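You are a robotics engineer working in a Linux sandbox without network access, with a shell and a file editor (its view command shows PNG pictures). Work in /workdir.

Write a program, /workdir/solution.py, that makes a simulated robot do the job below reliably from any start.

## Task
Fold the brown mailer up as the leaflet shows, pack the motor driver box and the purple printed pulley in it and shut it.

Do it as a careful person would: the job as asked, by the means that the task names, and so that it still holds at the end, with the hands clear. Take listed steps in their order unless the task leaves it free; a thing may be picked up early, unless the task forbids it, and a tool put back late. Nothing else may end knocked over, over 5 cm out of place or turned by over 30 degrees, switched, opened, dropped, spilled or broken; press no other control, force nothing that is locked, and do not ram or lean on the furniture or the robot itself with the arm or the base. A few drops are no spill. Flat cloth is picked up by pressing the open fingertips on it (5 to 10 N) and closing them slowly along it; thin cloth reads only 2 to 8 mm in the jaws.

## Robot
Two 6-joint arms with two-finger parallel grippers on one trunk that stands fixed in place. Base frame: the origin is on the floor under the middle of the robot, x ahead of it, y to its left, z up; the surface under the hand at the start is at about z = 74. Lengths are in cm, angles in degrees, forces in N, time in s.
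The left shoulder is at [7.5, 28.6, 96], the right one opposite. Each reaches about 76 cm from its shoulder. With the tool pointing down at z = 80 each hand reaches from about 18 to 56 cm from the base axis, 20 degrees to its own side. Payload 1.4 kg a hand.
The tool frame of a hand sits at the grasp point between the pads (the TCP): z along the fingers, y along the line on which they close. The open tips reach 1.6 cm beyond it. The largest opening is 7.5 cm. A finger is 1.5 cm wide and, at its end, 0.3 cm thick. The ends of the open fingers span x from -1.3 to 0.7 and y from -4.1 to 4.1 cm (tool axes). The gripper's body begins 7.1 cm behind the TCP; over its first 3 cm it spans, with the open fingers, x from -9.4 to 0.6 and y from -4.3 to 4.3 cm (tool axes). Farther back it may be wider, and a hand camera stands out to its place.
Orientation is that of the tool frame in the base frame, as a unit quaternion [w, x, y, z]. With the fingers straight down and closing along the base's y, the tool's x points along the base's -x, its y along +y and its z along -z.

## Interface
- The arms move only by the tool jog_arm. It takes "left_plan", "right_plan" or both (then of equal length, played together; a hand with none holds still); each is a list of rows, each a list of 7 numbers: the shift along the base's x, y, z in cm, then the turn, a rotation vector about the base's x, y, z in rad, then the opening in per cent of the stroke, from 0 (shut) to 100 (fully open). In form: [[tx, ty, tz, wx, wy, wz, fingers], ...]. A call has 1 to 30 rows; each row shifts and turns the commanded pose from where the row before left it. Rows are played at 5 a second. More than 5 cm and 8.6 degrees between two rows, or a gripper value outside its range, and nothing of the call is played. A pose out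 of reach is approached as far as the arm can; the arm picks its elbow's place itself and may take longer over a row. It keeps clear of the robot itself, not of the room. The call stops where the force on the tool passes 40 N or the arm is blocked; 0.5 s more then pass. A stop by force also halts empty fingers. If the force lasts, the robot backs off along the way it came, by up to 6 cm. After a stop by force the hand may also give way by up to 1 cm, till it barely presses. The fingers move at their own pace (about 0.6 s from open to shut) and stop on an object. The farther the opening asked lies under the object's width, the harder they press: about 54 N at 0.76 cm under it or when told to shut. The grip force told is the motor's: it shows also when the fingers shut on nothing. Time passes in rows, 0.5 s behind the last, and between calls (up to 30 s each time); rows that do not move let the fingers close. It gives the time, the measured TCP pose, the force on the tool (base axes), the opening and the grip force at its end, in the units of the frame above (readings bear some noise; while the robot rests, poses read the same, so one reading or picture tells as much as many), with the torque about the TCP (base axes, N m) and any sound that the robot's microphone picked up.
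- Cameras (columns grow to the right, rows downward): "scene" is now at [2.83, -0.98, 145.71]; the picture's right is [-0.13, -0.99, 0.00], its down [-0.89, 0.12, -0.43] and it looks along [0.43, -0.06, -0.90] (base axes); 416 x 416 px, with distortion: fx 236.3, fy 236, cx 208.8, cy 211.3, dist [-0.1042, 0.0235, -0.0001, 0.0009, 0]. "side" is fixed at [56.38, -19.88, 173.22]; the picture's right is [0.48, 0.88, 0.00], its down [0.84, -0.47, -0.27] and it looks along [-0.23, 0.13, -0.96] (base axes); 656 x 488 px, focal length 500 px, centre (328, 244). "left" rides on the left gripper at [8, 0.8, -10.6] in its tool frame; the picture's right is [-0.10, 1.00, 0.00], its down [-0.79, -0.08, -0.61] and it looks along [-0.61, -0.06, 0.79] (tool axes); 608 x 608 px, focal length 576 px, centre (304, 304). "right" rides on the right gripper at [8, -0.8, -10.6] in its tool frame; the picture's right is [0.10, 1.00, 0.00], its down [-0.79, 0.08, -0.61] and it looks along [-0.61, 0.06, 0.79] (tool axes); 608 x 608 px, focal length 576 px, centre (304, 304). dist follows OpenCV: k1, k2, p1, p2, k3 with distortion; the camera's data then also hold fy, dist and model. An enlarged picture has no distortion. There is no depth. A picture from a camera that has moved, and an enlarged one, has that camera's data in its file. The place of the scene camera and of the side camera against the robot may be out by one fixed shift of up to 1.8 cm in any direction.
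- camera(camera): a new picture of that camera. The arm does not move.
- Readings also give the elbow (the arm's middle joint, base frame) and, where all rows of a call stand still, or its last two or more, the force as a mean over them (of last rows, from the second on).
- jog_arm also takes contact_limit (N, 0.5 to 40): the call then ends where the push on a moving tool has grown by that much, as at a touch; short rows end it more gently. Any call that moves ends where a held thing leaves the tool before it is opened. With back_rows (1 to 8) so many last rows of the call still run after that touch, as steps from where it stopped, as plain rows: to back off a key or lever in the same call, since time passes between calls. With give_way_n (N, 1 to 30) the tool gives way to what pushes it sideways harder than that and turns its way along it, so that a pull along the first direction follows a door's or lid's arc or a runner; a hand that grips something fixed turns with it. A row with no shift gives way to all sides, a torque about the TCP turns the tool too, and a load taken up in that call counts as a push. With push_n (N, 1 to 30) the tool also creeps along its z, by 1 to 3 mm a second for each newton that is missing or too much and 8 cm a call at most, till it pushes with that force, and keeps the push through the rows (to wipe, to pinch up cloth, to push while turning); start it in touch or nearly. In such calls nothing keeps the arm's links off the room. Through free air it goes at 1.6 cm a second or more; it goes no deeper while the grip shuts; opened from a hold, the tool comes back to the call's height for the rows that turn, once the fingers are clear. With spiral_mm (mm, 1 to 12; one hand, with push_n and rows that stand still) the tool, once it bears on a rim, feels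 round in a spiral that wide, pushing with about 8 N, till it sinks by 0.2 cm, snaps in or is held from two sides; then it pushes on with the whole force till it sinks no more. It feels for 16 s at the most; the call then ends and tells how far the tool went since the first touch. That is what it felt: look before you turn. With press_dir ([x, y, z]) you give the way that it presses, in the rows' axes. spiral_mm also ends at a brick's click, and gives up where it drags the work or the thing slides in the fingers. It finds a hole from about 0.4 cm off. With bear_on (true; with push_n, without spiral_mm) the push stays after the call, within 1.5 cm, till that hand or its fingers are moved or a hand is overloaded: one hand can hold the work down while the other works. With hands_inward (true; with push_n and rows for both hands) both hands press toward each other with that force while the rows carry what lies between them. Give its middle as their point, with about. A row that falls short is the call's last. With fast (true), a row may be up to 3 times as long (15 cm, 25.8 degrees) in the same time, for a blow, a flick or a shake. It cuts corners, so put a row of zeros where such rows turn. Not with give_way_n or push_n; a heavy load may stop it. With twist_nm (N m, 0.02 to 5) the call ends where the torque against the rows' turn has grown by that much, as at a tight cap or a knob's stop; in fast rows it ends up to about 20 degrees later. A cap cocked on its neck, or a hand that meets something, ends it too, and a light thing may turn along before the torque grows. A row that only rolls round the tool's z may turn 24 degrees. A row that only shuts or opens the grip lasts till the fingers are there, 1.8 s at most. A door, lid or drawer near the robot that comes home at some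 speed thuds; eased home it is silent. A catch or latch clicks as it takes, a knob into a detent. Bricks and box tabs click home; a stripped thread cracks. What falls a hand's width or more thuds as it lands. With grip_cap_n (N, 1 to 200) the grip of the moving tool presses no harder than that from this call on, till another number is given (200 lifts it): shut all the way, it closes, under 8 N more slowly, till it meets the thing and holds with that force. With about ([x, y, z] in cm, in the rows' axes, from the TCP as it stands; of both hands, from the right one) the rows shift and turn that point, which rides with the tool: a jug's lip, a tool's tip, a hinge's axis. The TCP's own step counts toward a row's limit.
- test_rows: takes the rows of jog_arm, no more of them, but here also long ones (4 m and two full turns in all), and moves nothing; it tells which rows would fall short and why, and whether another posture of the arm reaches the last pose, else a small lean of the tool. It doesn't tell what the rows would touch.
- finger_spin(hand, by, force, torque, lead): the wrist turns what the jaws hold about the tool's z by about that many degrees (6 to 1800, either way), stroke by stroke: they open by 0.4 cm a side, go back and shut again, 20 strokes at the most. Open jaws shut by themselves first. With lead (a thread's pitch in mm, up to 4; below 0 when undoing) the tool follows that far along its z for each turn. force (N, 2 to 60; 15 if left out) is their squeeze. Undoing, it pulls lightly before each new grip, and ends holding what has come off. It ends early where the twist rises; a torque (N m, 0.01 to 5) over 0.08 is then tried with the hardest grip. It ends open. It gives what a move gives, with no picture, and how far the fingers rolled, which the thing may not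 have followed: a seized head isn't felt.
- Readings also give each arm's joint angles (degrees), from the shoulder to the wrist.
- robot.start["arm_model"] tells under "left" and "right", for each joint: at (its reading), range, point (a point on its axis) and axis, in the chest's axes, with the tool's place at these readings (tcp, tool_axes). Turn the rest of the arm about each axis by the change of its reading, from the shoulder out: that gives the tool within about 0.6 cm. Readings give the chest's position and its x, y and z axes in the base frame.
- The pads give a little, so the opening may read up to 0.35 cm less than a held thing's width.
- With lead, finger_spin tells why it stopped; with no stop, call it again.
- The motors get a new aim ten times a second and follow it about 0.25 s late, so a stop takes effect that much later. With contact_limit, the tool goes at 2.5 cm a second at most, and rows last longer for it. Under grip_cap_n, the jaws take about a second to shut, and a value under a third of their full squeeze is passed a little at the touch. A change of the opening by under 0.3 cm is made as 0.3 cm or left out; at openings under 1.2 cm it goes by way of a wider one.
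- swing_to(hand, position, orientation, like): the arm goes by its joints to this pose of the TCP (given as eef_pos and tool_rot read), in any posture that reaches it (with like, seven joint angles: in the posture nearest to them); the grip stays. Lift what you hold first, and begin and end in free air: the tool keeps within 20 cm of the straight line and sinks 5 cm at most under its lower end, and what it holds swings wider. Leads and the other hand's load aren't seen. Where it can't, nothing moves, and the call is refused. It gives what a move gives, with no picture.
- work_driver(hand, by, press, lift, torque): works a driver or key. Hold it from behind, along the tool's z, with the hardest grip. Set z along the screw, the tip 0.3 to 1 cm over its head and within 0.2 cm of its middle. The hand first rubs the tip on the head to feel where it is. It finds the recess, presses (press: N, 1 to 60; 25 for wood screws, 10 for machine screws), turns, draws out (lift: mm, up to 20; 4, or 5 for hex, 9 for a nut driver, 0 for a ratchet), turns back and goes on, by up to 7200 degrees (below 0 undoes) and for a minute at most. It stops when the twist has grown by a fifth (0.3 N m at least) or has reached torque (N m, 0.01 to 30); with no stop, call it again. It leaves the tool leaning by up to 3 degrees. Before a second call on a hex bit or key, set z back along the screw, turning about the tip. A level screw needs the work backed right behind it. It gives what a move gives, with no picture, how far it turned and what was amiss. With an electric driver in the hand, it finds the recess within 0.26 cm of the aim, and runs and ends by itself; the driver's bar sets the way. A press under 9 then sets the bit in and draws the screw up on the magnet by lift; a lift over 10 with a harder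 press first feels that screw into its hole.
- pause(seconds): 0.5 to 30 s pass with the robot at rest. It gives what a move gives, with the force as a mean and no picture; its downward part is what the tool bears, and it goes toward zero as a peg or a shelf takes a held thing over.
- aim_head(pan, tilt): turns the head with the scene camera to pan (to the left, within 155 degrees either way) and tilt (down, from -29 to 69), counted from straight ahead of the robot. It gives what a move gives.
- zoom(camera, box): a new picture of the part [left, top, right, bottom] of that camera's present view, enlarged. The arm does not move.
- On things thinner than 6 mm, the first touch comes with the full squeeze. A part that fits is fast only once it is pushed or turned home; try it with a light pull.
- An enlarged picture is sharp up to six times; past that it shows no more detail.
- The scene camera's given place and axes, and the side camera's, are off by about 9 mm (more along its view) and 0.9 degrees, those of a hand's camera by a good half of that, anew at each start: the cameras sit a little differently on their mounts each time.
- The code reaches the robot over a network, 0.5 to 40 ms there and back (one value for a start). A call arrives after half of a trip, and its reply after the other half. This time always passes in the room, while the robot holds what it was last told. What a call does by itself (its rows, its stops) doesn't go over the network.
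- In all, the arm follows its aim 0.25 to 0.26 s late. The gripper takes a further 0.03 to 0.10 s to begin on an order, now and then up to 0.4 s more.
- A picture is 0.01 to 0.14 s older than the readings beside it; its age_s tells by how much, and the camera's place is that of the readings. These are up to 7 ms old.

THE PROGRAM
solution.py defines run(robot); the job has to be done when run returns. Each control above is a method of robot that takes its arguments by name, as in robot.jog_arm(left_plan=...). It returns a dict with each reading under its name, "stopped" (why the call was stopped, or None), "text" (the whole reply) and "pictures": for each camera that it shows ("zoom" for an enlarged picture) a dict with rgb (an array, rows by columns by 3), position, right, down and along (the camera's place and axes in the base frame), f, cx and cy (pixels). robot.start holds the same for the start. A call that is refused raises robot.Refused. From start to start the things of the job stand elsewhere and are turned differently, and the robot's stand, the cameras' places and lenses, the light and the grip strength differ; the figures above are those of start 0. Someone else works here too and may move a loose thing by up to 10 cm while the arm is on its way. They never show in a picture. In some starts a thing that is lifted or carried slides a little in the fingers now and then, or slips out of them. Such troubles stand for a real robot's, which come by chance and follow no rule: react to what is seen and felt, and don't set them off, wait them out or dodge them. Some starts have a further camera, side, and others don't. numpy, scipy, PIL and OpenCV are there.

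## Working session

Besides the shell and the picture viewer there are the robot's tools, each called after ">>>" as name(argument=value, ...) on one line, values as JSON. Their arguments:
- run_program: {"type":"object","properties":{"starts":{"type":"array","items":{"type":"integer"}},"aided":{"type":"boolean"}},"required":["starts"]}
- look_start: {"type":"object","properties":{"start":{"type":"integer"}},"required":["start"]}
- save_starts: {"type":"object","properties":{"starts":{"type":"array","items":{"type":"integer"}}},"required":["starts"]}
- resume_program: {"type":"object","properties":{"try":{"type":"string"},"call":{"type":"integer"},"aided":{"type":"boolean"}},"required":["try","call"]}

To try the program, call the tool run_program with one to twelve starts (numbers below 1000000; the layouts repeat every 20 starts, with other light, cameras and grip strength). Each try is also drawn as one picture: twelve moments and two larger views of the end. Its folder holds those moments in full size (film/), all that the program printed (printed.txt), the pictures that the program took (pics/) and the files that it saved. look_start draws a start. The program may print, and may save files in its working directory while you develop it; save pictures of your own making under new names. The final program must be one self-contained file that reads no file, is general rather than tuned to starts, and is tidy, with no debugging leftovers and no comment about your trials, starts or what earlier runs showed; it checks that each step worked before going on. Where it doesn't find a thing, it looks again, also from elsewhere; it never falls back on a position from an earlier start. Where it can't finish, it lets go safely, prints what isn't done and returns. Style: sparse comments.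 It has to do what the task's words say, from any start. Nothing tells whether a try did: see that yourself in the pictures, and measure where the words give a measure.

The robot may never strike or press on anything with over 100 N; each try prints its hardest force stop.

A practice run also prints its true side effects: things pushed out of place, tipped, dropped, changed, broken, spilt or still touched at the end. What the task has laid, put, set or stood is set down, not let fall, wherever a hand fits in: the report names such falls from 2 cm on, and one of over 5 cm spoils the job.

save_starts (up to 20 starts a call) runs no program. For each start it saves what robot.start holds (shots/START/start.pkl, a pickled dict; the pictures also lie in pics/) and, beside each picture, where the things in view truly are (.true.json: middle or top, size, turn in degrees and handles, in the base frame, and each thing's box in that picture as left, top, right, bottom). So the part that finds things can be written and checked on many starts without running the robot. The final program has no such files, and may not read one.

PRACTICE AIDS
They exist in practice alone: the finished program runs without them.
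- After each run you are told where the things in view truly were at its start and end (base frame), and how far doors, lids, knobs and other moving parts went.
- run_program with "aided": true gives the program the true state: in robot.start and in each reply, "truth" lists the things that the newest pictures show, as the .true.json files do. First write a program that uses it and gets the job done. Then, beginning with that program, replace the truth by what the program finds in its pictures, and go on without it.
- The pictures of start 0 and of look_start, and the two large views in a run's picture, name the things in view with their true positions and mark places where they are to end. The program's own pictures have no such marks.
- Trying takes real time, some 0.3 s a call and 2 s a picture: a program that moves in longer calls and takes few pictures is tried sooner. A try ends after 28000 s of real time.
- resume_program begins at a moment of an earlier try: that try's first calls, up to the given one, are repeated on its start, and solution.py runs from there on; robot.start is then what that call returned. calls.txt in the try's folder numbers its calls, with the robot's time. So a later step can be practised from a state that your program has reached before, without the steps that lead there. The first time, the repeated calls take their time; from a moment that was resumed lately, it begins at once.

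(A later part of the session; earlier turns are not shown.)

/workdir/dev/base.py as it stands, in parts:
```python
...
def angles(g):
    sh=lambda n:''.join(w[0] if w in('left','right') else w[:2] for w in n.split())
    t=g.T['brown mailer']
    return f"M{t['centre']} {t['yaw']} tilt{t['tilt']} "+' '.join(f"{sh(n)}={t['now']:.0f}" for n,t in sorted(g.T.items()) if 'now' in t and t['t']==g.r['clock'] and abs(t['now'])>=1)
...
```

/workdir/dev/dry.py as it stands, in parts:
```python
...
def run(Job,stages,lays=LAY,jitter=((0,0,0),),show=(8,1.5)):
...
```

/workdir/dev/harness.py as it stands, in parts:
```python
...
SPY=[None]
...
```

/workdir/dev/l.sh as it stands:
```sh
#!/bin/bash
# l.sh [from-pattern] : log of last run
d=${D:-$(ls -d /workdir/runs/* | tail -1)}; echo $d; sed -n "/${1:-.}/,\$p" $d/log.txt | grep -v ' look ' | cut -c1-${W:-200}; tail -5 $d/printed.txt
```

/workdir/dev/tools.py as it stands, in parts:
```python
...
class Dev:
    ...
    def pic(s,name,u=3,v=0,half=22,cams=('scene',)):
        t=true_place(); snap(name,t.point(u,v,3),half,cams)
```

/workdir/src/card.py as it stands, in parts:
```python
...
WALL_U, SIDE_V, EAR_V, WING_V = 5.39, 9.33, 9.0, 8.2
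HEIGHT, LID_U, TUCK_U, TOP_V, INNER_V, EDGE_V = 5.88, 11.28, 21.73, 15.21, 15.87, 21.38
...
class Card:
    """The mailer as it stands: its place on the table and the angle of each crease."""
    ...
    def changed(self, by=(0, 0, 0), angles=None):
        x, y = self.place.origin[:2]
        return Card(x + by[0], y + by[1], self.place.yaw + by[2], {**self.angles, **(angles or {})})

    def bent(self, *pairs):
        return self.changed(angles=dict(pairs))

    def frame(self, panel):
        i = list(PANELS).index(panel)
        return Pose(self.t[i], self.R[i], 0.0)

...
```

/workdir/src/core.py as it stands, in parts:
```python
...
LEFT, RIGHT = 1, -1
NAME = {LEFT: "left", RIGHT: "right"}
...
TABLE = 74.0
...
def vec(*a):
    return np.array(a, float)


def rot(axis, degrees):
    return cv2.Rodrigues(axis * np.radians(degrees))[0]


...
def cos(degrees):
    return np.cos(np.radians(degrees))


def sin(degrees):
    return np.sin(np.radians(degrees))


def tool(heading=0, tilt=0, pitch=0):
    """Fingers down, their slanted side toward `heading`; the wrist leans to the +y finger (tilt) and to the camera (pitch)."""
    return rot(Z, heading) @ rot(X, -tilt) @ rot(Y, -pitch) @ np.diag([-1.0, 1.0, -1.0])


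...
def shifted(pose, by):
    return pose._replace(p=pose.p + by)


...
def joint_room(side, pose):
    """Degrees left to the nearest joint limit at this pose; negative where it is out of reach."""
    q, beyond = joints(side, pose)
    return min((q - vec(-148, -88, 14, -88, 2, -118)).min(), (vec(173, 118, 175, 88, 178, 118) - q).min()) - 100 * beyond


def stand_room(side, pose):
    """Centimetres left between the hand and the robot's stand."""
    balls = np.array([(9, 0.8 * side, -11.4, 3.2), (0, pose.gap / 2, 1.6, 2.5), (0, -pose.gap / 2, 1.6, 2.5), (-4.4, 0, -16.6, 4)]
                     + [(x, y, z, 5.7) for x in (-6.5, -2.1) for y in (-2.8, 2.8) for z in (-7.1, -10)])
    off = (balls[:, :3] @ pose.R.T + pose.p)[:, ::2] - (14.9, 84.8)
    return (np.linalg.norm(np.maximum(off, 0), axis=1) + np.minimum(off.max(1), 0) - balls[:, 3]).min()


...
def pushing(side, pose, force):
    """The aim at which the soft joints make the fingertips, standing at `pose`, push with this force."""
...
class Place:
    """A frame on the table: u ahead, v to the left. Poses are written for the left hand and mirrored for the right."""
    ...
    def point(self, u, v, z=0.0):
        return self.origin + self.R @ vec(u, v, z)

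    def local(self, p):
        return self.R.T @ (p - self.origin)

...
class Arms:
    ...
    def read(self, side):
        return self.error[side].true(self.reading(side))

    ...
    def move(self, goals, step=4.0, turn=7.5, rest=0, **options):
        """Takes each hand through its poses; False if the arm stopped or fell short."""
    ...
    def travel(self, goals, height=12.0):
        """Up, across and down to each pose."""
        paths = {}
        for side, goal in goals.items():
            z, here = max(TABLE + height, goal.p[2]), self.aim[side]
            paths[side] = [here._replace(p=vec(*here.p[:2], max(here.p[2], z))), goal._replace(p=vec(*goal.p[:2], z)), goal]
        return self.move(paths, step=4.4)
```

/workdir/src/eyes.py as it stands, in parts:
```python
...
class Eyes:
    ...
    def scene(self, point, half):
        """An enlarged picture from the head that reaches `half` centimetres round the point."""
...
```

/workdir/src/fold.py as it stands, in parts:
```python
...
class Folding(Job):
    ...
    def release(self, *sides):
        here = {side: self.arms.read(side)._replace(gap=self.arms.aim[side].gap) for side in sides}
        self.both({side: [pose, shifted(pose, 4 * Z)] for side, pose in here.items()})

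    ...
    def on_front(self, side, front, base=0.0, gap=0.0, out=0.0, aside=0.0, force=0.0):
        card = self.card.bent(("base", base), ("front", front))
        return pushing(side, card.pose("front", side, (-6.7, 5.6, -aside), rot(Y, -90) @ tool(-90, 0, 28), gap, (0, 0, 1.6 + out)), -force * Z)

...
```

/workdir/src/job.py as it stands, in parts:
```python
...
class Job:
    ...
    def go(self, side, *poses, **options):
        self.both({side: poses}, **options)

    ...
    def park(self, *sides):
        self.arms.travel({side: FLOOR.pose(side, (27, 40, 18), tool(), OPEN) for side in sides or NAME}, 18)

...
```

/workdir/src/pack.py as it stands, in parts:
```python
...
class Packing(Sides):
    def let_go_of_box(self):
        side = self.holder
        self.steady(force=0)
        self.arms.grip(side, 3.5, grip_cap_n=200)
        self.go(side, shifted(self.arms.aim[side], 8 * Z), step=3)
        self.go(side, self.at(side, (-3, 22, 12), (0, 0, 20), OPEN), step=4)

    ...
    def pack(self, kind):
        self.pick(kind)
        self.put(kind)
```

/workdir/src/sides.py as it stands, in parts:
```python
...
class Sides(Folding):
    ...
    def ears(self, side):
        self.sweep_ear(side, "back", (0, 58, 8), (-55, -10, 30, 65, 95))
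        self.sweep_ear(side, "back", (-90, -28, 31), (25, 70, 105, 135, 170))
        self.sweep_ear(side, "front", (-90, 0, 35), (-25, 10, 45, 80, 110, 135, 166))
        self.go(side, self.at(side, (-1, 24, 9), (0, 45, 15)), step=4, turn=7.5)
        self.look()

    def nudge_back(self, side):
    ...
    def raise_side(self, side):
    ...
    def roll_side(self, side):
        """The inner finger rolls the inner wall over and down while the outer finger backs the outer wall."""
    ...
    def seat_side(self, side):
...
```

```bash
cd /workdir
cat > src/lid.py <<'E'
from pack import *

UPRIGHT = rot(Y, 90)
LID, TUCK = TUCK_U - LID_U, 5.37


class Closing(Packing):
    def hold_front(self, side):
        self.travel(side, shifted(self.on_front(side, 90, gap=3), 5 * Z), 11)
        self.go(side, self.on_front(side, 90, gap=3, out=-0.0), step=2)
        self.go(side, self.on_front(side, 90), rest=5, grip_cap_n=40)
        self.go(side, self.on_front(side, 90, force=4))
        self.look()

    def leave_front(self, side):
        here = self.arms.read(side)
        self.go(side, here._replace(gap=0.0))
        self.go(side, here._replace(gap=2.5), rest=2, grip_cap_n=200)
        self.go(side, shifted(here._replace(gap=2.5), 8 * Z), self.at(side, (-3, 21, 12), (-90, 0, 35), 2.5), step=3)

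    def crease_wing(self, side):
        wing = "wing", side

        def pose(angle, gap=0.0, out=0.0):
            return self.card.bent((wing, angle)).pose(wing, side, (15.8, 10.8 + out, 0), UPRIGHT @ tool(-90, 0, 45), gap)

        self.go(side, pose(0, 4, 6), step=3, turn=7.5)
        self.go(side, pose(0, 4), step=2)
        self.go(side, pose(0), rest=4)
        self.go(side, *map(pose, (25, 50, 75, 100)))
        self.go(side, pose(75), pose(52))
        self.go(side, pose(52, 3), rest=2)
        self.go(side, pose(52, 3, 5), step=2.5)
        self.look()

    def squeeze_wing(self, side, gap):
        """The near finger carries the wing round, and presses it toward the far finger behind the lid."""
        def pose(angle, gap, out=0.0):
            at = (LID_U + 5.5, WING_V + (3.6 + out) * cos(angle) + 0.14 * sin(angle), (3.6 + out) * sin(angle) - 0.14 * cos(angle))
            return self.card.pose("lid", side, at, UPRIGHT @ tool(-90, 0, 62), gap, (-0.6, -gap / 2, 1.6))

        self.go(side, pose(15, 6, 4), step=3, turn=7.5)
        self.go(side, pose(30, 6), pose(60, 6), pose(90, 6), pose(115, 5), pose(135, 3.6))
        self.go(side, pose(150, 2.4), pose(165, gap), step=0.5, rest=3)
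        self.go(side, pose(135, 4), pose(100, 6), pose(60, 6), pose(30, 6, 3), step=2)
        self.look()

    def on_tuck(self, side, lid, tuck, gap=0.0, out=0.0, push=0.0):
        card = self.card.bent(("lid", lid), ("tuck", tuck))
        pose = card.pose("tuck", side, (TUCK_U + 2.2, 5.6 + out, 0), UPRIGHT @ tool(-90, 0, 62), gap)
        return pushing(side, pose, -push * card.frame("lid").R[:, 0])

    def crease_tuck(self, side):
        lid = self.card.angles["lid"]
        self.go(side, self.on_tuck(side, lid, 0, 4, 7), step=3, turn=7.5)
        self.go(side, self.on_tuck(side, lid, 0, 4), step=2)
        self.go(side, self.on_tuck(side, lid, 0), rest=4)
        self.go(side, *(self.on_tuck(side, 0, tuck, push=2) for tuck in (25, 50, 75, 97)))
        self.go(side, self.on_tuck(side, 0, 75, push=2), self.on_tuck(side, 0, 60, push=5))
        self.look()

    def crease_lid(self, side):
        for lid, push in ((12, 6), (24, 5), (36, 3), (46, 2), (55, 1.5)):
            self.go(side, self.on_tuck(side, lid, 60, push=push))
        self.go(side, self.on_tuck(side, 42, 55), self.on_tuck(side, 30, 50))
        self.go(side, self.on_tuck(side, 30, 50, 2.0), rest=2)
        self.go(side, self.on_tuck(side, 30, 50, 2.0, 8), step=2.5)
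        self.look()
E
cat > dev/exp.py <<'E'
from tools import *
import pack, lid
class Job(Dev,lid.Closing):
    LOUD=('hold_front','crease_wing','squeeze_wing','crease_tuck','crease_lid'); PICS=()
    def lanes(s):
        T=SPY[0].T; s.lane=float(np.clip((T['motor driver box']['centre'][1]+T['purple printed pulley']['centre'][1])/2,-8,8))
    def ears1(s): s.ears(s.lead)
    def nudge1(s): s.nudge_back(s.lead)
    def raise1(s): s.raise_side(s.lead)
    def roll1(s): s.roll_side(s.lead)
    def seat1(s): s.seat_side(s.lead)
    def ears2(s): s.ears(-s.lead)
    def raise2(s): s.raise_side(-s.lead)
    def roll2(s): s.roll_side(-s.lead)
    def seat2(s): s.seat_side(-s.lead); s.pic('end',0,0,16,('scene','side'))
    def find(s,kind):
        s.eyes.scene(vec(44,32*kind.side,TABLE),20); t=SPY[0].T[kind.name]; a,b=s.link; o=b.point(*a.local(vec(*t['centre'])))
        return Place(o[0],o[1],t['yaw']-a.yaw+b.yaw)
    def pack1(s): s.let_go_of_box(); s.pack(pack.DRIVER)
    def pack2(s): s.pack(pack.PULLEY); s.pic('end',0,0,16,('scene',))
    def wing1(s): s.hold_front(s.lead); s.crease_wing(-s.lead)
    def sq1(s): s.squeeze_wing(-s.lead,1.3)
    def wing2(s): s.leave_front(s.lead); s.look(); s.hold_front(-s.lead); s.crease_wing(s.lead)
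    def sq2(s): s.squeeze_wing(s.lead,1.3)
    def tuck(s): s.crease_tuck(s.lead)
    def lid(s): s.leave_front(-s.lead); s.crease_lid(s.lead)
STAGES=['calibrate','lanes','square_up','take_wing','slide_to_work','crease_back','raise_front','set_box','ears1','nudge1','raise1','roll1','seat1','change_hands','ears2','raise2','roll2','seat2','pack1','pack2','wing1','sq1','wing2','sq2','tuck','lid']
E
cat > /tmp/d.py <<'E'
import sys; sys.path[:0]=['/workdir/dev']
from dry import *
import lid, geo
class J(lid.Closing):
    def look(s,*a,**k): pass
    def init(s):
        s.lead=LEFT if s.lane>0 else RIGHT
        A={'back':89.5,'front':89.5}
        for k in NAME: A.update({('outer',k):90,('top',k):80,('inner',k):99,('front ear',k):90,('back ear',k):90})
        s.card=C.Card(36.5,s.lane,0,A); s.arms.move({k:s.at(k,(-3,22,11),(0,0,26)) for k in NAME})
    def all(s):
        a=s.lead; s.hold_front(a); s.crease_wing(-a); s.squeeze_wing(-a,1.3); s.leave_front(a); s.hold_front(-a); s.crease_wing(a); s.squeeze_wing(a,1.3)
        s.crease_tuck(a); s.leave_front(-a); s.crease_lid(a)
run(J,['init','all'],lays=(0,3,12,13,19),jitter=((0,0,0),))
E
python3 /tmp/d.py
```

```text
time 85
squeeze_wing42<all12 joint (4, 0, -1, (-12, 39, 93, 69, 30, -114)) stand 8.5 0
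crease_tuck58<all13 joint (-40, 0, -1, (6, 54, 161, -128, 34, -91)) stand 8.0 0
crease_tuck59<all13 joint (-31, 0, -1, (6, 46, 164, -119, 34, -90)) stand 8.0 0
crease_lid64<all13 joint (-89, 0, -1, (9, 99, 150, -177, 38, -96)) stand -0.3 0
crease_lid65<all13 joint (-86, 0, -1, (9, 95, 156, -174, 38, -95)) stand -0.0 0
crease_lid66<all13 joint (-31, 0, -1, (8, 41, 176, -119, 36, -87)) stand 3.5 0
crease_lid67<all13 joint (-31, 12, 1, (8, 41, 176, -119, 36, -87)) stand 3.5 0
```

```bash
cd /workdir; cat > /tmp/e.py <<'E'
import sys; sys.path[:0]=['/workdir/dev','/workdir/src']
from card import *
U=rot(Y,90)
for X0 in (36.5,40):
  for pitch,v in ((0,0),(0,4),(20,4),(-20,0),(-20,-3),(40,5)):
    for lane in (-8,0,8):
        out=[]
        for l,t in ((0,0),(0,40),(0,70),(0,85),(0,97),(40,40),(50,40),(60,45)):
            c=Card(X0,lane,0,{'back':89.5,'lid':l,'tuck':t})
            p=c.pose('tuck',LEFT,(TUCK_U+2.2,v,0),U@tool(-90,0,pitch))
            out.append(f'{joint_room(LEFT,p):4.0f}/{stand_room(LEFT,p):4.1f}')
        print(X0,pitch,v,lane,*out)
E
python3 /tmp/e.py
```

```text
36.5 0 0 -8  -66/23.8   37/16.1   28/ 9.7   19/ 6.2   -4/ 3.6   14/ 1.3    8/-1.8  -48/-5.7
36.5 0 0 0  -24/23.8   51/16.1   31/ 9.7   23/ 6.2  -16/ 3.6   16/ 1.3   -2/-1.8  -62/-5.7
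36.5 0 0 8    5/23.8   59/16.1   36/ 9.7   11/ 6.2  -27/ 3.6   20/ 1.3  -20/-1.8  -74/-5.7
36.5 0 4 -8  -44/23.8   45/16.1   29/ 9.7   21/ 6.2  -10/ 3.6   15/ 1.3    6/-1.8  -55/-5.7
36.5 0 4 0   -3/23.8   57/16.1   33/ 9.7   18/ 6.2  -22/ 3.6   18/ 1.3  -11/-1.8  -68/-5.7
36.5 0 4 8    9/23.8   56/16.1   28/ 9.7    4/ 6.2  -34/ 3.6   16/ 1.3  -31/-1.8  -80/-5.7
36.5 20 4 -8   13/23.9   69/16.1   46/ 8.8   14/ 6.0  -13/ 3.3   21/ 0.2   -9/-2.0  -44/-6.1
36.5 20 4 0   21/23.9   54/16.1   29/ 8.8    1/ 6.0  -27/ 3.3    6/ 0.2  -28/-2.0  -61/-6.1
36.5 20 4 8   22/23.9   42/16.1   14/ 8.8  -13/ 6.0  -44/ 3.3  -15/ 0.2  -55/-2.0  -81/-6.1
36.5 -20 0 -8 -126/22.4  -34/16.1   16/10.6    3/ 8.0  -54/ 6.1  -26/ 2.5  -97/-1.5 -145/-3.2
36.5 -20 0 0  -72/22.4   17/16.1   18/10.6    5/ 8.0  -40/ 6.1    9/ 2.5  -41/-1.5  -92/-3.2
36.5 -20 0 8  -28/22.4   35/16.1   19/10.6    9/ 8.0  -35/ 6.1    8/ 2.5  -16/-1.5  -80/-3.2
36.5 -20 -3 -8 -148/22.4  -57/16.1  -17/10.6  -14/ 8.0 -177/ 6.1  -54/ 2.5 -123/-1.5 -169/-3.2
36.5 -20 -3 0  -91/22.4    6/16.1   17/10.6    4/ 8.0  -42/ 6.1    9/ 2.5  -53/-1.5 -104/-3.2
36.5 -20 -3 8  -44/22.4   29/16.1   19/10.6    7/ 8.0  -37/ 6.1    8/ 2.5  -26/-1.5  -83/-3.2
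36.5 40 5 -8   42/23.5   51/16.0   31/ 8.8    1/ 6.8  -20/ 5.0   -1/ 0.2  -25/-1.9  -49/-4.3
36.5 40 5 0   39/23.5   40/16.0   17/ 8.8  -11/ 6.8  -35/ 5.0  -19/ 0.2  -49/-1.9  -70/-4.3
36.5 40 5 8   32/23.5   33/16.0    7/ 8.8  -24/ 6.8  -52/ 5.0  -52/ 0.2  -83/-1.9  -91/-4.3
40 0 0 -8  -84/26.8   36/18.8   30/12.8   23/ 8.8    2/ 6.9   18/ 4.0   13/-0.9  -38/-2.2
40 0 0 0  -42/26.8   52/18.8   34/12.8   25/ 8.8  -10/ 6.9   21/ 4.0   -1/-0.9  -51/-2.2
40 0 0 8   -5/26.8   61/18.8   40/12.8   12/ 8.8  -21/ 6.9   24/ 4.0  -18/-0.9  -63/-2.2
40 0 4 -8  -62/26.8   45/18.8   32/12.8   25/ 8.8   -5/ 6.9   19/ 4.0    6/-0.9  -45/-2.2
40 0 4 0  -24/26.8   57/18.8   37/12.8   19/ 8.8  -16/ 6.9   23/ 4.0   -9/-0.9  -57/-2.2
40 0 4 8    3/26.8   61/18.8   33/12.8    6/ 8.8  -27/ 6.9   15/ 4.0  -27/-0.9  -69/-2.2
40 20 4 -8   -8/26.9   66/18.8   49/11.8   16/ 8.5   -9/ 6.5   21/ 3.3   -7/-1.2  -39/-2.6
40 20 4 0   14/26.9   60/18.8   34/11.8    4/ 8.5  -22/ 6.5    6/ 3.3  -25/-1.2  -56/-2.6
40 20 4 8   17/26.9   48/18.8   20/11.8   -7/ 8.5  -36/ 6.5  -11/ 3.3  -48/-1.2  -73/-2.6
40 -20 0 -8 -144/25.5  -41/18.9   18/13.8    5/10.9  -25/ 9.5    4/ 5.1 -101/ 1.3 -154/ 0.3
40 -20 0 0  -90/25.5   16/18.9   19/13.8    8/10.9  -21/ 9.5    8/ 5.1  -28/ 1.3 -106/ 0.3
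40 -20 0 8  -46/25.5   36/18.9   22/13.8   13/10.9  -22/ 9.5    9/ 5.1    1/ 1.3  -86/ 0.3
40 -20 -3 -8 -167/25.5  -65/18.9  -18/13.8    4/10.9  -42/ 9.5  -32/ 5.1 -127/ 1.3 -178/ 0.3
40 -20 -3 0 -109/25.5   -4/18.9   18/13.8    6/10.9  -20/ 9.5    8/ 5.1  -53/ 1.3 -115/ 0.3
40 -20 -3 8  -61/25.5   30/18.9   20/13.8   11/10.9  -21/ 9.5    8/ 5.1   -1/ 1.3 -100/ 0.3
40 40 5 -8   36/26.4   58/18.7   33/11.8    4/ 9.9  -15/ 8.3    2/ 3.3  -21/ 0.2  -44/-0.8
40 40 5 0   34/26.4   47/18.7   23/11.8   -6/ 9.9  -28/ 8.3  -13/ 3.3  -42/ 0.2  -63/-0.8
40 40 5 8   27/26.4   40/18.7   14/11.8  -15/ 9.9  -40/ 8.3  -32/ 3.3  -67/ 0.2  -82/-0.8
```

```bash
cd /workdir; python3 - <<'E'
import re
s=open('src/lid.py').read()
i=s.index('    def on_tuck')
s=s[:i]+'''    def on_tuck(self, side, lid, tuck, gap=0.0, out=0.0, push=0.0):
        card = self.card.bent(("lid", lid), ("tuck", tuck))
        pose = card.pose("tuck", side, (TUCK_U + 1.6, 3, 0), UPRIGHT @ tool(-90, 0, 18), gap, (0, 0, 1.6 + out))
        return pushing(side, pose, -push * card.frame("lid").R[:, 0])

    def crease_tuck(self, side):
        lid = self.card.angles["lid"]
        self.travel(side, self.on_tuck(side, lid, 0, 4, 5.5), 24)
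        self.go(side, self.on_tuck(side, lid, 0, 4), step=2)
        self.go(side, self.on_tuck(side, lid, 0), rest=4)
        self.go(side, self.on_tuck(side, 0, 5, push=5), self.on_tuck(side, 0, 25, push=5))
        self.go(side, *(self.on_tuck(side, 0, tuck, push=4) for tuck in (50, 80)))
        self.go(side, self.on_tuck(side, 0, 60, push=4), self.on_tuck(side, 0, 40, push=6))
        self.look()

    def crease_lid(self, side):
        for lid, tuck, push in ((12, 38, 6), (24, 35, 5), (36, 32, 3), (48, 28, 2)):
            self.go(side, self.on_tuck(side, lid, tuck, push=push))
        self.go(side, self.on_tuck(side, 36, 35, push=1), self.on_tuck(side, 25, 40))
        self.go(side, self.on_tuck(side, 25, 40, 2.5), rest=2)
        self.go(side, self.on_tuck(side, 25, 40, 2.5, 5), step=2.5)
        self.look()
'''
s=s.replace("gap=3, out=-0.0)","gap=3)")
open('src/lid.py','w').write(s)
s=open('dev/exp.py').read()
s=s.replace("def tuck(s): s.crease_tuck(s.lead)","def tuck(s): s.leave_front(-s.lead); s.park(s.lead); s.look(); s.crease_tuck(-s.lead)").replace("def lid(s): s.leave_front(-s.lead); s.crease_lid(s.lead)","def lid(s): s.crease_lid(-s.lead)")
open('dev/exp.py','w').write(s)
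s=open('/tmp/d.py').read()
s=s.replace("s.crease_tuck(a); s.leave_front(-a); s.crease_lid(a)","s.leave_front(-a); s.crease_tuck(-a); s.crease_lid(-a)")
open('/tmp/d.py','w').write(s)
E
python3 /tmp/d.py
```

```text
time 84
squeeze_wing42<all12 joint (4, 0, -1, (-12, 39, 93, 69, 30, -114)) stand 8.5 0
crease_tuck55<all13 joint (-14, 0, 1, (41, 59, 14, 96, 76, -47)) stand 15.0 0
crease_tuck56<all13 joint (-7, 0, 1, (42, 61, 14, 94, 76, -47)) stand 23.6 0
crease_lid65<all13 joint (24, 19, -1, (72, 29, 149, -64, 141, -67)) stand -0.3 0
crease_lid66<all13 joint (27, 19, -1, (70, 24, 148, -56, 139, -65)) stand 1.2 0
```

>>> resume_program(try="064_start10", call=287, aided=true)

```text
start 10: the program ran to its end; ended at 473 s after 50 calls; force stops 0; side effects: none; picture: runs/065_start10/film.png
truly, at the start (base frame, cm): brown mailer middle [23.6, -8.5, 74.1], turned -93.0 degrees; motor driver box middle [36.0, 23.1, 74.9], turned -75.0 degrees; brown mailer inside top [24.0, -8.5, 74.3], turned -93.0 degrees; purple printed pulley middle [39.0, -37.5, 74.8], turned -175.0 degrees; brown mailer left outer wall middle [24.1, 3.8, 74.1], turned to -0.0 degrees (shut 90.0, open 0.0); brown mailer left wall top middle [24.3, 7.1, 74.1], turned to 0.0 degrees (shut 90.0, open 0.0); brown mailer left back ear middle [32.3, 2.5, 74.1], turned to 0.0 degrees (shut 90.0, open 0.0); brown mailer right back ear middle [31.3, -20.2, 74.1], turned to 0.0 degrees (shut 90.0, open 0.0); brown mailer left inner wall middle [24.4, 10.3, 74.1], turned to 0.0 degrees (shut 90.0, open 0.0); brown mailer right lid wing middle [39.7, -19.6, 74.1], turned to 0.0 degrees (shut 90.0, open 0.0); brown mailer right inner wall middle [22.7, -27.2, 74.1], turned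 to 0.0 degrees (shut 90.0, open 0.0); brown mailer right wall top middle [22.9, -24.0, 74.1], turned to 0.0 degrees (shut 90.0, open 0.0); brown mailer left front ear middle [15.9, 3.3, 74.1], turned to -0.0 degrees (shut 90.0, open 0.0); brown mailer right outer wall middle [23.0, -20.7, 74.1], turned to -0.0 degrees (shut 90.0, open 0.0); brown mailer left lid wing middle [40.6, 1.1, 74.1], turned to 0.0 degrees (shut 90.0, open 0.0); brown mailer back wall middle [31.9, -8.8, 74.1], turned to -0.0 degrees (shut 90.0, open 0.0)
truly, at the end (base frame, cm): brown mailer middle [37.9, -7.3, 74.1], turned -91.0 degrees; motor driver box middle [36.8, -3.5, 75.2], turned 0.0 degrees; brown mailer inside top [38.3, -7.3, 74.3], turned -91.0 degrees; purple printed pulley middle [37.5, -10.8, 75.1], turned -169.0 degrees; brown mailer tuck flap middle [43.5, -7.4, 93.1], turned to 0.0 degrees (shut 90.0, open 0.0); brown mailer left lid wing middle [41.4, 1.0, 85.4], turned to 85.8 degrees (shut 90.0, open 0.0); brown mailer lid middle [43.4, -7.4, 85.3], turned to -0.4 degrees (shut 90.0, open 0.0); brown mailer right lid wing middle [41.1, -15.8, 85.4], turned to 83.6 degrees (shut 90.0, open 0.0); brown mailer left wall top middle [38.1, 1.7, 80.1], turned to 80.0 degrees (shut 90.0, open 0.0); brown mailer back wall middle [43.3, -7.4, 77.1], turned to 89.8 degrees (shut 90.0, open 0.0); brown mailer left back ear middle [41.1, 1.6, 77.0], turned to 89.5 degrees (shut 90.0, open 0.0); brown mailer left inner wall middle [38.1, 1.3, 77.3], turned to 99.2 degrees (shut 90.0, open 0.0); brown mailer left outer wall middle [38.1, 2.0, 77.1], turned to 89.6 degrees (shut 90.0, open 0.0); brown mailer right wall top middle [37.8, -16.4, 80.1], turned to 80.3 degrees (shut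 90.0, open 0.0); brown mailer front wall middle [32.5, -7.2, 77.1], turned to 89.1 degrees (shut 90.0, open 0.0); brown mailer right inner wall middle [37.8, -16.0, 77.3], turned to 98.9 degrees (shut 90.0, open 0.0)
truly, parts that move: brown mailer left outer wall turns from 90 (shut) to 0 (open) degrees: -0 at the start, -0 to 89.6 on the way, 89.6 at the end; brown mailer left wall top turns from 90 (shut) to 0 (open) degrees: 0 at the start, 0 to 80 on the way, 80 at the end; brown mailer left back ear turns from 90 (shut) to 0 (open) degrees: 0 at the start, 0 to 89.5 on the way, 89.5 at the end; brown mailer right back ear turns from 90 (shut) to 0 (open) degrees: 0 at the start, 0 to 0 on the way, 0 at the end; brown mailer left inner wall turns from 90 (shut) to 0 (open) degrees: 0 at the start, 0 to 99.2 on the way, 99.2 at the end; brown mailer right lid wing turns from 90 (shut) to 0 (open) degrees: 0 at the start, -1.1 to 160.4 on the way, 83.6 at the end; brown mailer right inner wall turns from 90 (shut) to 0 (open) degrees: 0 at the start, 0 to 99.5 on the way, 98.9 at the end; brown mailer right wall top turns from 90 (shut) to 0 (open) degrees: 0 at the start, 0 to 80.9 on the way, 80.3 at the end
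```

```bash
cd /workdir; W=170 dev/l.sh
```

```text
/workdir/runs/065_start10
nearest checkpoint 0.10000000000000142
resumed after pack2 287
289 hold_f10: M37.0,-6.9,-1 back=89 front=89 Lbe=90? Lfe=90? Linner=99 Louter=90 Ltop=80 Rbe=90? Rfe=90 Rinner=99 Router=90 Rtop=80 | r -5.1,-5.3,1.5 e0.3,0.2,0.1 r0,-0,0
290 hold_f11: M37.3,-6.9,0 | r -5.7,-5.2,1.4 e0.1,0.2,-0.0 r-0,-0,0 F-1,-1,1 w0.2 f+/front*@2 f+/Rtop0.2@6 f+/Rinner0.1@6 f-/front0.2@2
291 hold_f12: | r -5.7,-5.3,1.4 e0.9,0.8,0.6 r1,-2,0 F2,-1,6 w0.2 f+/front*@2 f+/Rtop0.1@6 f+/Rinner*@6 f-/front0.2@3
293 crease27: | l 5.4,16.7,10.6 e-0.2,-0.1,0.1 r0,-1,-0 F-4,0,0 w4.1 
294 crease28: | l 5.2,11.1,10.7 e-0.4,0.3,0.1 r-0,-0,-0 F-4,2,1 w4.1 
295 crease29: M37.2,-6.9,0 | l 5.5,11.0,10.8 e-0.2,0.2,0.3 r0,-0,-0 F1,1,1 w0.2 f+/Lwing*@1 f-/Lwing*@2
296 crease30: M37.4,-7.1,-1 Lwing=99 | l 2.9,7.7,11.3 e0.1,-0.3,0.7 r-0,-1,-1 F-2,2,3 w0.2 f+/Lwing*@2 f-/Lwing*@1
297 crease31: M37.5,-7.1,-1 Lwing=53 | l 3.4,9.9,11.2 e0.2,-0.1,0.6 r-0,-1,0 F-4,3,1 w0.2 f+/Lwing*@2 f-/Lwing*@2
298 crease32: M37.4,-7.1,-1 Lwing=49 | l 3.4,9.9,11.1 e0.1,-0.1,0.5 r-0,-0,0 F0,-0,1 w3.0 
299 crease33: | l -0.7,13.0,10.6 e-0.0,-0.1,-0.1 r0,0,-0 F3,-3,-0 w3.0 
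301 =wing1: M37.4,-7.1,-1 back=89 front=89 Lbe=90 Lfe=90? Linner=99 Lwing=49 Louter=90 Ltop=80 Rbe=90? Rfe=90 Rinner=99 Router=90 Rtop=80 
CK wing1 call 301 clock 416 real 50
302 squeez42: | l 6.6,15.7,11.1 e-0.1,-0.1,0.1 r0,-0,-0 F3,0,-0 w6.0 
303 squeez43: Lwing=117 lid=-2 | l 4.2,6.7,10.8 e-0.5,0.7,-0.2 r1,1,0 F-4,3,-1 w3.6 f+/lid0.1@3 f+/Lwing0.2@3 f-/Lwing*@0
304 squeez44: M37.5,-7.2,-1 Lwing=161 | l 5.0,5.9,10.8 e0.0,0.8,-0.2 r1,1,1 F-1,2,1 w1.1 f+/lid*@2 f+/tuck*@4 f+/Lwing*@3 f-/Lwing0.1@0
305 squeez45: M37.4,-7.2,-1 Lwing=86 | l 5.3,14.4,10.7 e-0.0,0.0,-0.3 r0,-0,-0 F2,-1,-1 w6.0 
307 =sq1: M37.4,-7.2,-1 back=90 front=89 Lbe=90 Lfe=90? Linner=99 Lwing=86 Louter=90 Ltop=80 Rbe=90? Rfe=90 Rinner=99 Router=90 Rtop=80 
CK sq1 call 307 clock 427 real 23
313 hold_f10: M37.5,-7.3,-1 | l -5.3,5.5,2.1 e0.2,-0.3,0.7 r-1,-1,-0 F-4,3,3 w3.0 f+/Ltop0.2@5 f+/Linner0.2@5
314 hold_f11: M37.7,-7.5,-2 | l -5.6,5.4,2.2 e0.2,-0.5,0.7 r-1,-1,-0 F-1,1,4 w0.2 f+/front*@2 f+/Ltop0.3@5 f+/Linner0.2@5 f-/front0.2@1
315 hold_f12: | l -5.6,5.4,2.1 e0.9,-1.5,1.8 r-3,-2,-1 F0,-0,7 w0.2 f+/front*@2 f+/Ltop0.2@5 f+/Linner0.1@5 f-/front0.2@2
317 crease27: | r 5.0,-17.0,10.6 e-0.4,-0.2,0.1 r-1,0,0 F-7,1,-0 w4.0 
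318 crease28: | r 5.1,-10.9,10.5 e-0.3,-0.0,-0.0 r-0,1,0 F4,-2,-1 w4.0 
319 crease29: | r 5.2,-10.8,10.6 e-0.2,-0.0,0.0 r-0,0,0 F2,-1,0 w0.2 f+/Rwing*@1 f-/Rwing0.3@2
320 crease30: M37.8,-7.4,-1 Rwing=99 | r 2.6,-7.9,10.6 e-0.0,0.0,0.1 r0,-0,0 F-1,-2,2 w0.2 f+/Rwing*@2 f-/Rwing*@2
321 crease31: M37.9,-7.4,-1 Rwing=52 | r 2.9,-10.0,10.6 e-0.1,0.0,0.1 r0,-0,-1 F-3,1,-0 w0.2 f+/Rwing*@2 f-/Rwing*@2
322 crease32: Rwing=49 | r 2.9,-9.9,10.6 e-0.0,0.0,0.1 r-0,0,-0 F-0,0,-1 w3.0 
323 crease33: | r -0.9,-12.8,10.5 e0.1,0.2,0.0 r-0,-0,0 F2,1,1 w3.0 
325 =wing2: M37.9,-7.4,-1 back=89 front=89 Lbe=90 Lfe=90? Linner=99 Lwing=86 Louter=90 Ltop=80 Rbe=90? Rfe=90 Rinner=99 Rwing=49 Router=90 Rtop=80 
CK wing2 call 325 clock 453 real 61
326 squeez42: | r 6.3,-15.8,11.1 e-0.3,0.1,0.1 r-1,0,0 F-4,3,-0 w6.0 
327 squeez43: M38.0,-7.3,-1 lid=-2 Rwing=123 | r 4.2,-6.6,10.3 e-0.3,-0.4,-0.6 r-2,1,-0 F1,-2,-0 w3.6 f+/lid0.1@4 f+/Rwing0.2@4 f-/Rwing*@0
328 squeez44: M38.0,-7.3,0 Rwing=160 | r 4.7,-6.0,10.5 e-0.1,-0.7,-0.4 r-2,1,-1 F-3,-1,-0 w1.1 f+/lid*@1 f+/tuck*@5 f+/Rwing*@3 f-/Rwing0.2@0
329 squeez45: M38.0,-7.3,-1 Rwing=84 | r 4.8,-14.1,11.0 e-0.3,0.3,-0.0 r-0,0,0 F-3,3,0 w6.0 
331 =sq2: M38.0,-7.3,-1 back=90 front=89 Lbe=90 Lfe=90? Linner=99 Lwing=86 Louter=90 Ltop=80 Rbe=90? Rfe=90 Rinner=99 Rwing=84 Router=90 Rtop=80 
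CK sq2 call 331 clock 462 real 26
   !! 337 ['left OOR: row 8 (row 8: joint 4 at its end (1 is at the shoulder); short by 0.6 
^^^^^^^^^
  File "/workdir/src/lid.py", line 55, in crease_tuck
    self.travel(side, self.on_tuck(side, lid, 0, 4, 5.5), 24)
    ~~~~~~~~~~~^^^^^^^^^^^^^^^^^^^^^^^^^^^^^^^^^^^^^^^^^^^^^^
  File "/workdir/src/job.py", line 34, in travel
    raise Failed("an arm was stopped on its way")
core.Failed: an arm was stopped on its way

337 error: M37.9,-7.3,-1 
```

```bash
cd /workdir; python3 - <<'E'
s=open('src/lid.py').read()
i=s.index('    def hold_front'); j=s.index('    def leave_front')
s=s[:i]+'''    def hold_front(self, side):
        def pose(z, gap=0.0, force=0):
            return self.at(side, (-WALL_U, 4.5, z), (-90, 0, 28), gap, force=(0, 0, -force))

        self.travel(side, pose(8, 3), 8)
        self.go(side, pose(3, 3), step=2)
        self.go(side, pose(3), rest=5, grip_cap_n=40)
        self.go(side, pose(3, force=3))
        self.look()

'''+s[j:]
s=s.replace('''(TUCK_U + 1.6, 3, 0), UPRIGHT @ tool(-90, 0, 18), gap, (0, 0, 1.6 + out))''','''(TUCK_U + 1.8, 3.5 + out, 0), UPRIGHT @ tool(-90, 0, 28), gap)''')
s=s.replace("self.travel(side, self.on_tuck(side, lid, 0, 4, 5.5), 24)","self.travel(side, self.on_tuck(side, lid, 0, 4, 11))")
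s=s.replace("for tuck in (50, 80)","for tuck in (50, 78)").replace("((12, 38, 6), (24, 35, 5), (36, 32, 3), (48, 28, 2))","((12, 38, 6), (24, 35, 5), (36, 30, 3), (46, 24, 2))")
s=s.replace("self.on_tuck(side, 25, 40, 2.5, 5), step=2.5)","self.on_tuck(side, 25, 40, 2.5, 9), step=2.5)")
s=s.replace("pose(115, 5), pose(135, 3.6))","pose(115, 5, 0.4), pose(135, 3.6, 1))").replace("pose(150, 2.4), pose(165, gap), step=0.5","pose(150, 2.6, 1.3), pose(165, gap, 1.3), step=0.5")
open('src/lid.py','w').write(s)
s=open('dev/exp.py').read()
s=s.replace("def tuck(s): s.leave_front(-s.lead); s.park(s.lead);","def resq(s): s.squeeze_wing(s.lead,1.3); s.leave_front(-s.lead); s.hold_front(s.lead); s.squeeze_wing(-s.lead,1.3); s.leave_front(s.lead)\n    def tuck(s): s.park(s.lead);").replace("'sq2','tuck'","'sq2','resq','tuck'").replace("LOUD=('hold_front','crease_wing',","LOUD=('hold_front',")
open('dev/exp.py','w').write(s)
E
python3 /tmp/d.py
```

```text
time 86
squeeze_wing45<all12 joint (4, 0, -1, (-12, 39, 93, 69, 30, -114)) stand 8.5 0
crease_lid68<all13 joint (18, 19, -1, (67, 19, 157, -62, 126, -66)) stand 0.9 0
```

>>> resume_program(try="065_start10", call=331, aided=true)

```text
start 10: the program ran to its end; ended at 522 s after 41 calls; force stops 0; side effects: post box flap is still touched; picture: runs/066_start10/film.png
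truly, at the start (base frame, cm): brown mailer middle [23.6, -8.5, 74.1], turned -93.0 degrees; motor driver box middle [36.0, 23.1, 74.9], turned -75.0 degrees; brown mailer inside top [24.0, -8.5, 74.3], turned -93.0 degrees; purple printed pulley middle [39.0, -37.5, 74.8], turned -175.0 degrees; brown mailer left outer wall middle [24.1, 3.8, 74.1], turned to -0.0 degrees (shut 90.0, open 0.0); brown mailer left wall top middle [24.3, 7.1, 74.1], turned to 0.0 degrees (shut 90.0, open 0.0); brown mailer left back ear middle [32.3, 2.5, 74.1], turned to 0.0 degrees (shut 90.0, open 0.0); brown mailer right back ear middle [31.3, -20.2, 74.1], turned to 0.0 degrees (shut 90.0, open 0.0); brown mailer left inner wall middle [24.4, 10.3, 74.1], turned to 0.0 degrees (shut 90.0, open 0.0); brown mailer right lid wing middle [39.7, -19.6, 74.1], turned to 0.0 degrees (shut 90.0, open 0.0); brown mailer right inner wall middle [22.7, -27.2, 74.1], turned to 0.0 degrees (shut 90.0, open 0.0); brown mailer right wall top middle [22.9, -24.0, 74.1], turned to 0.0 degrees (shut 90.0, open 0.0); brown mailer left front ear middle [15.9, 3.3, 74.1], turned to -0.0 degrees (shut 90.0, open 0.0); brown mailer right outer wall middle [23.0, -20.7, 74.1], turned to -0.0 degrees (shut 90.0, open 0.0); brown mailer left lid wing middle [40.6, 1.1, 74.1], turned to 0.0 degrees (shut 90.0, open 0.0); brown mailer back wall middle [31.9, -8.8, 74.1], turned to -0.0 degrees (shut 90.0, open 0.0)
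truly, at the end (base frame, cm): brown mailer middle [39.8, -0.2, 74.1], turned -93.0 degrees; brown mailer inside top [40.2, -0.2, 74.3], turned -93.0 degrees; purple printed pulley middle [38.7, -3.7, 75.1], turned -171.0 degrees; brown mailer tuck flap middle [39.8, -0.2, 91.5], turned to 40.1 degrees (shut 90.0, open 0.0); brown mailer left lid wing middle [42.0, 7.9, 84.5], turned to 91.1 degrees (shut 90.0, open 0.0); brown mailer lid middle [43.6, -0.4, 85.1], turned to 15.9 degrees (shut 90.0, open 0.0); brown mailer left wall top middle [40.4, 8.8, 80.1], turned to 80.0 degrees (shut 90.0, open 0.0); brown mailer left outer wall middle [40.4, 9.2, 77.1], turned to 89.6 degrees (shut 90.0, open 0.0); brown mailer left back ear middle [43.3, 8.7, 76.9], turned to 89.5 degrees (shut 90.0, open 0.0); brown mailer front wall middle [34.4, 0.2, 77.1], turned to 89.7 degrees (shut 90.0, open 0.0); brown mailer right lid wing middle [41.0, -8.4, 84.5], turned to 90.1 degrees (shut 90.0, open 0.0); brown mailer back wall middle [45.2, -0.5, 77.1], turned to 91.3 degrees (shut 90.0, open 0.0); brown mailer right wall top middle [39.3, -9.2, 80.1], turned to 80.3 degrees (shut 90.0, open 0.0); brown mailer right inner wall middle [39.3, -8.8, 77.3], turned to 98.9 degrees (shut 90.0, open 0.0); brown mailer right outer wall middle [39.3, -9.5, 77.1], turned to 89.6 degrees (shut 90.0, open 0.0); mailer leaflet middle [65.1, -9.4, 87.3], turned -86.0 degrees
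truly, parts that move: brown mailer left outer wall turns from 90 (shut) to 0 (open) degrees: -0 at the start, -0 to 89.6 on the way, 89.6 at the end; brown mailer left wall top turns from 90 (shut) to 0 (open) degrees: 0 at the start, 0 to 80 on the way, 80 at the end; brown mailer left back ear turns from 90 (shut) to 0 (open) degrees: 0 at the start, 0 to 89.5 on the way, 89.5 at the end; brown mailer right back ear turns from 90 (shut) to 0 (open) degrees: 0 at the start, 0 to 0 on the way, 0 at the end; brown mailer left inner wall turns from 90 (shut) to 0 (open) degrees: 0 at the start, 0 to 99.2 on the way, 99.2 at the end; brown mailer right lid wing turns from 90 (shut) to 0 (open) degrees: 0 at the start, -1.1 to 165.8 on the way, 90.1 at the end; brown mailer right inner wall turns from 90 (shut) to 0 (open) degrees: 0 at the start, 0 to 98.9 on the way, 98.9 at the end; brown mailer right wall top turns from 90 (shut) to 0 (open) degrees: 0 at the start, 0 to 80.3 on the way, 80.3 at the end
```

```bash
cd /workdir; W=190 dev/l.sh
```

```text
/workdir/runs/066_start10
resumed after sq2 331
332 squeez45: M38.0,-7.3,-1 back=90 front=89 Lbe=90 Lfe=90? Linner=99? Lwing=86 Louter=90 Ltop=80 Rbe=90? Rfe=90? Rinner=99 Rwing=84 Router=90 Rtop=80 | r 6.2,-15.6,11.2 e-0.4,0.3,0.2 r0,-0,
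333 squeez46: Rwing=131 | r 3.6,-5.6,10.6 e-0.3,-0.2,-0.4 r-0,1,-0 F2,-2,1 w3.6 f+/lid*@2 f+/tuck*@5 f+/Rwing*@4 f-/Rwing0.1@0
334 squeez47: Rwing=166 | r 4.5,-4.3,10.7 e-0.2,-0.5,-0.2 r-1,-0,-1 F-2,-1,0 w1.3 f+/lid*@3 f+/tuck*@6 f+/Rwing*@4 f-/Rwing0.2@0
335 squeez48: Rwing=90 | r 4.8,-14.3,11.1 e-0.4,0.0,0.1 r-0,0,1 F-6,3,0 w6.0 
341 hold_f13: M37.9,-6.8,-1 | r -5.5,-4.9,3.0 e-0.2,0.1,0.0 r-0,0,0 F1,0,1 w3.0 
342 hold_f14: M37.8,-6.7,0 | r -5.6,-5.0,2.9 e-0.3,-0.0,-0.1 r-0,0,0 F1,0,1 w0.2 f+/front*@2 f-/front0.1@2
343 hold_f15: | r -5.6,-5.1,2.9 e0.3,0.4,0.5 r1,-1,0 F2,1,4 w0.2 f+/front*@2 f-/front0.1@2
345 squeez45: | l 6.4,15.8,11.1 e-0.0,-0.0,0.1 r1,-1,-0 F-4,1,1 w6.0 
346 squeez46: Lwing=127 | l 3.7,5.8,11.0 e-0.1,0.5,0.0 r1,0,0 F-5,3,0 w3.6 f+/lid*@2 f+/tuck*@4 f+/Lwing0.0@3 f-/Lwing*@0
347 squeez47: Lwing=166 | l 4.7,4.4,11.0 e0.1,0.6,0.0 r1,-0,1 F-1,3,-0 w1.3 f+/lid*@3 f+/tuck*@6 f+/Lwing*@5 f-/Lwing*@0
348 squeez48: Lwing=91 | l 5.0,14.4,10.7 e-0.1,0.1,-0.3 r1,0,-0 F-1,-0,1 w6.0 
353 =resq: M37.8,-6.6,0 back=90 front=90? Lbe=90 Lfe=90? Linner=99 Lwing=91 Louter=90 Ltop=80 Rbe=90? Rfe=90? Rinner=99 Rwing=90 Router=90 Rtop=80 
CK resq call 353 clock 495 real 76
357 crease59: | l 5.4,3.5,18.7 e0.0,-0.0,0.4 r-0,-0,-0 F-8,6,-4 w4.0 
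358 crease60: M37.9,-6.6,-1 | l 5.3,3.6,18.8 e0.1,0.0,0.5 r0,-1,-0 F-1,1,0 w0.2 f+/tuck*@2 f-/tuck*@2
359 crease61: M38.1,-6.8,-1 z0.1 t2 lid=4 tuck=23 | l 4.0,3.7,18.6 e1.2,-1.2,3.2 r-4,-4,-0 F1,-2,8 w0.2 f-/tuck*@1
360 crease62: M39.9,-7.3,-1 lid=7 tuck=72 | l 1.1,4.0,16.7 e0.3,-0.9,2.3 r-5,-2,-1 F0,-0,5 w0.2 f+/tuck*@1 f-/tuck0.2@2
361 crease63: M39.8,-7.3,-2 tuck=37 | l 2.0,3.9,18.1 e1.7,-1.9,3.9 r-5,-7,-1 F-3,2,2 w0.2 f+/tuck*@1 f-/tuck0.3@2
363 =tuck: M39.8,-7.3,-2 back=91 front=90 Lbe=90 Lfe=90? Linner=99 Lwing=91 Louter=90 Ltop=80 lid=6 Rbe=90? Rfe=90? Rinner=99 Rwing=90 Router=90? Rtop=80 tuck=37 
CK tuck call 363 clock 513 real 29
364 crease68: M39.8,-7.4,-1 lid=3 tuck=50 | l 2.1,3.7,17.8 e1.6,-1.4,4.0 r-5,-6,1 F1,-0,7 w0.2 f+/tuck*@1 f-/tuck0.3@2
365 crease68: lid=11 | l 0.2,3.8,17.4 e1.2,-1.1,3.4 r-5,-5,0 F4,-2,4 w0.2 f+/tuck*@1 f-/tuck0.2@2
366 crease68: M39.7,-7.4,-1 lid=20 | l -1.6,3.8,16.6 e0.8,-0.5,2.6 r-3,-4,1 F2,-2,4 w0.2 f+/tuck*@1 f-/tuck0.1@1
367 crease68: M39.7,-7.5,-1 lid=28 tuck=45 | l -3.1,3.8,15.8 e0.6,-0.4,2.4 r-3,-3,1 F1,0,6 w0.2 f+/tuck*@1 f-/tuck0.1@1
368 crease69: M39.9,-7.7,-2 lid=17 tuck=50 | l -0.8,4.0,17.0 e0.1,0.1,0.8 r-1,-2,0 F-1,0,1 w0.2 f+/tuck*@1 f-/tuck*@1
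369 crease70: tuck=40 | l -0.8,4.0,16.9 e0.1,0.1,0.7 r-1,-1,0 F-0,1,-1 w2.5 f+/tuck*@2
370 crease71: M39.8,-0.2,-3 | l -0.6,5.2,17.0 e0.1,-0.1,0.8 r-1,-1,-0 F2,-3,0 w2.5 f+/tuck0.1@2
372 =lid: M39.8,-0.2,-3 back=91 front=90 Lbe=90 Lfe=90? Linner=99? Lwing=91 Louter=90 Ltop=80 lid=16 Rbe=90? Rfe=90? Rinner=99 Rwing=90 Router=90 Rtop=80 tuck=40 
CK lid call 372 clock 522 real 20
```

```bash
cd /workdir
python3 - <<'E'
s=open('src/lid.py').read()
i=s.index('    def crease_lid')
s=s[:i]+'''    def crease_lid(self, side):
        for lid, tuck, push in ((15, 38, 6), (30, 33, 5), (42, 27, 3), (52, 20, 2)):
            self.go(side, self.on_tuck(side, lid, tuck, push=push))
        self.go(side, self.on_tuck(side, 36, 30, push=1), self.on_tuck(side, 22, 38))
        self.go(side, self.on_tuck(side, 22, 38, 6), rest=2)
        self.go(side, self.on_tuck(side, 22, 38, 6, 9), step=2.5)
        self.look()

    def back_stop(self, side):
        def pose(u, z, force=0):
            return self.at(side, (WALL_U + u, 0.5, z), (-90, 8, 40), force=(-force, 0, 0))

        self.travel(side, shifted(pose(3.5, 5), self.card.place.R[:, 1] * side * 14), 12)
        self.go(side, pose(3, 4), pose(2, 3), step=2.5)
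        self.go(side, pose(0.75, 3), step=0.7, rest=1)
        self.look()

    def on_corner(self, side, lid, tuck, radius, gap, force=(0, 0), tilt=4):
        """The near fingertip on the tuck, the far one over the lid."""
        frame = self.card.bent(("lid", lid), ("tuck", tuck)).frame("tuck")
        u, _, z = self.card.place.local(frame.p + frame.R @ vec(TUCK_U + radius, 0, -THICK / 2))
        return self.at(side, (u, 0.5, z), (-90, tilt, 20), gap, (0, -gap / 2, 1.6), (force[0], 0, -force[1]))

    def shut(self, side):
        lid, tuck = self.card.angles["lid"], self.card.angles["tuck"]
        start = self.on_corner(side, lid, tuck, 3, 5.2)
        self.travel(side, shifted(start, 2 * Z), 20)
        self.go(side, start)
        for lid, tuck, radius, gap, force in ((32, 60, 3, 5.2, (0, 2)), (42, 80, 3, 5.2, (1, 3)), (47, 100, 3, 5.2, (2, 3)), (52, 113, 2.9, 5.3, (2.5, 4)),
                                              (57, 116, 2.7, 5.5, (2.5, 4)), (62, 114, 2.4, 5.7, (2.5, 4)), (68, 110, 2.0, 6, (2, 4))):
            self.go(side, self.on_corner(side, lid, tuck, radius, gap, force), step=0.8)
            self.pic('in', 0, 0, 16, ('scene',))
'''
open('src/lid.py','w').write(s)
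s=open('dev/exp.py').read()
s=s.replace("def lid(s): s.crease_lid(-s.lead)","def lid(s): s.crease_lid(-s.lead)\n    def stop(s): s.back_stop(s.lead)\n    def entry(s): s.shut(-s.lead)").replace("'tuck','lid'","'tuck','lid','stop','entry'").replace("LOUD=('hold_front','squeeze_wing',","LOUD=('back_stop','shut',")
open('dev/exp.py','w').write(s)
s=open('/tmp/d.py').read()
s=s.replace("s.crease_lid(-a)","s.card=s.card.changed((2,0,0)); s.crease_lid(-a); s.card=s.card.bent(('lid',20),('tuck',38)); s.back_stop(a); s.shut(-a)").replace("    def init","    def pic(s,*a): pass\n    def init")
open('/tmp/d.py','w').write(s)
E
python3 /tmp/d.py
```

```text
time 102
squeeze_wing45<all13 joint (4, 0, -1, (-12, 39, 93, 69, 30, -114)) stand 8.5 0
crease_lid68<all14 joint (18, 19, -1, (65, 25, 156, -70, 124, -69)) stand 1.1 0
shut92<all14 joint (-9, 0, 1, (45, 64, 14, 91, 73, -43)) stand 11.8 0
shut93<all14 joint (-4, 0, 1, (45, 65, 14, 90, 73, -43)) stand 21.6 0
```

```bash
cd /workdir; python3 - <<'E'
s=open('src/lid.py').read()
s=s.replace("def on_corner(self, side, lid, tuck, radius, gap, force=(0, 0), tilt=4):","def on_corner(self, side, lid, tuck, radius, gap, force=(0, 0)):")
s=s.replace("(-90, tilt, 20), gap, (0, -gap / 2, 1.6), (force[0]","(-90, np.interp(lid, (25, 50), (-12, 4)), 24), gap, (0, -gap / 2, 1.6), (force[0]")
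open('src/lid.py','w').write(s)
E
python3 /tmp/d.py
```

```text
time 102
squeeze_wing45<all13 joint (4, 0, -1, (-12, 39, 93, 69, 30, -114)) stand 8.5 0
crease_lid68<all14 joint (18, 19, -1, (65, 25, 156, -70, 124, -69)) stand 1.1 0
```

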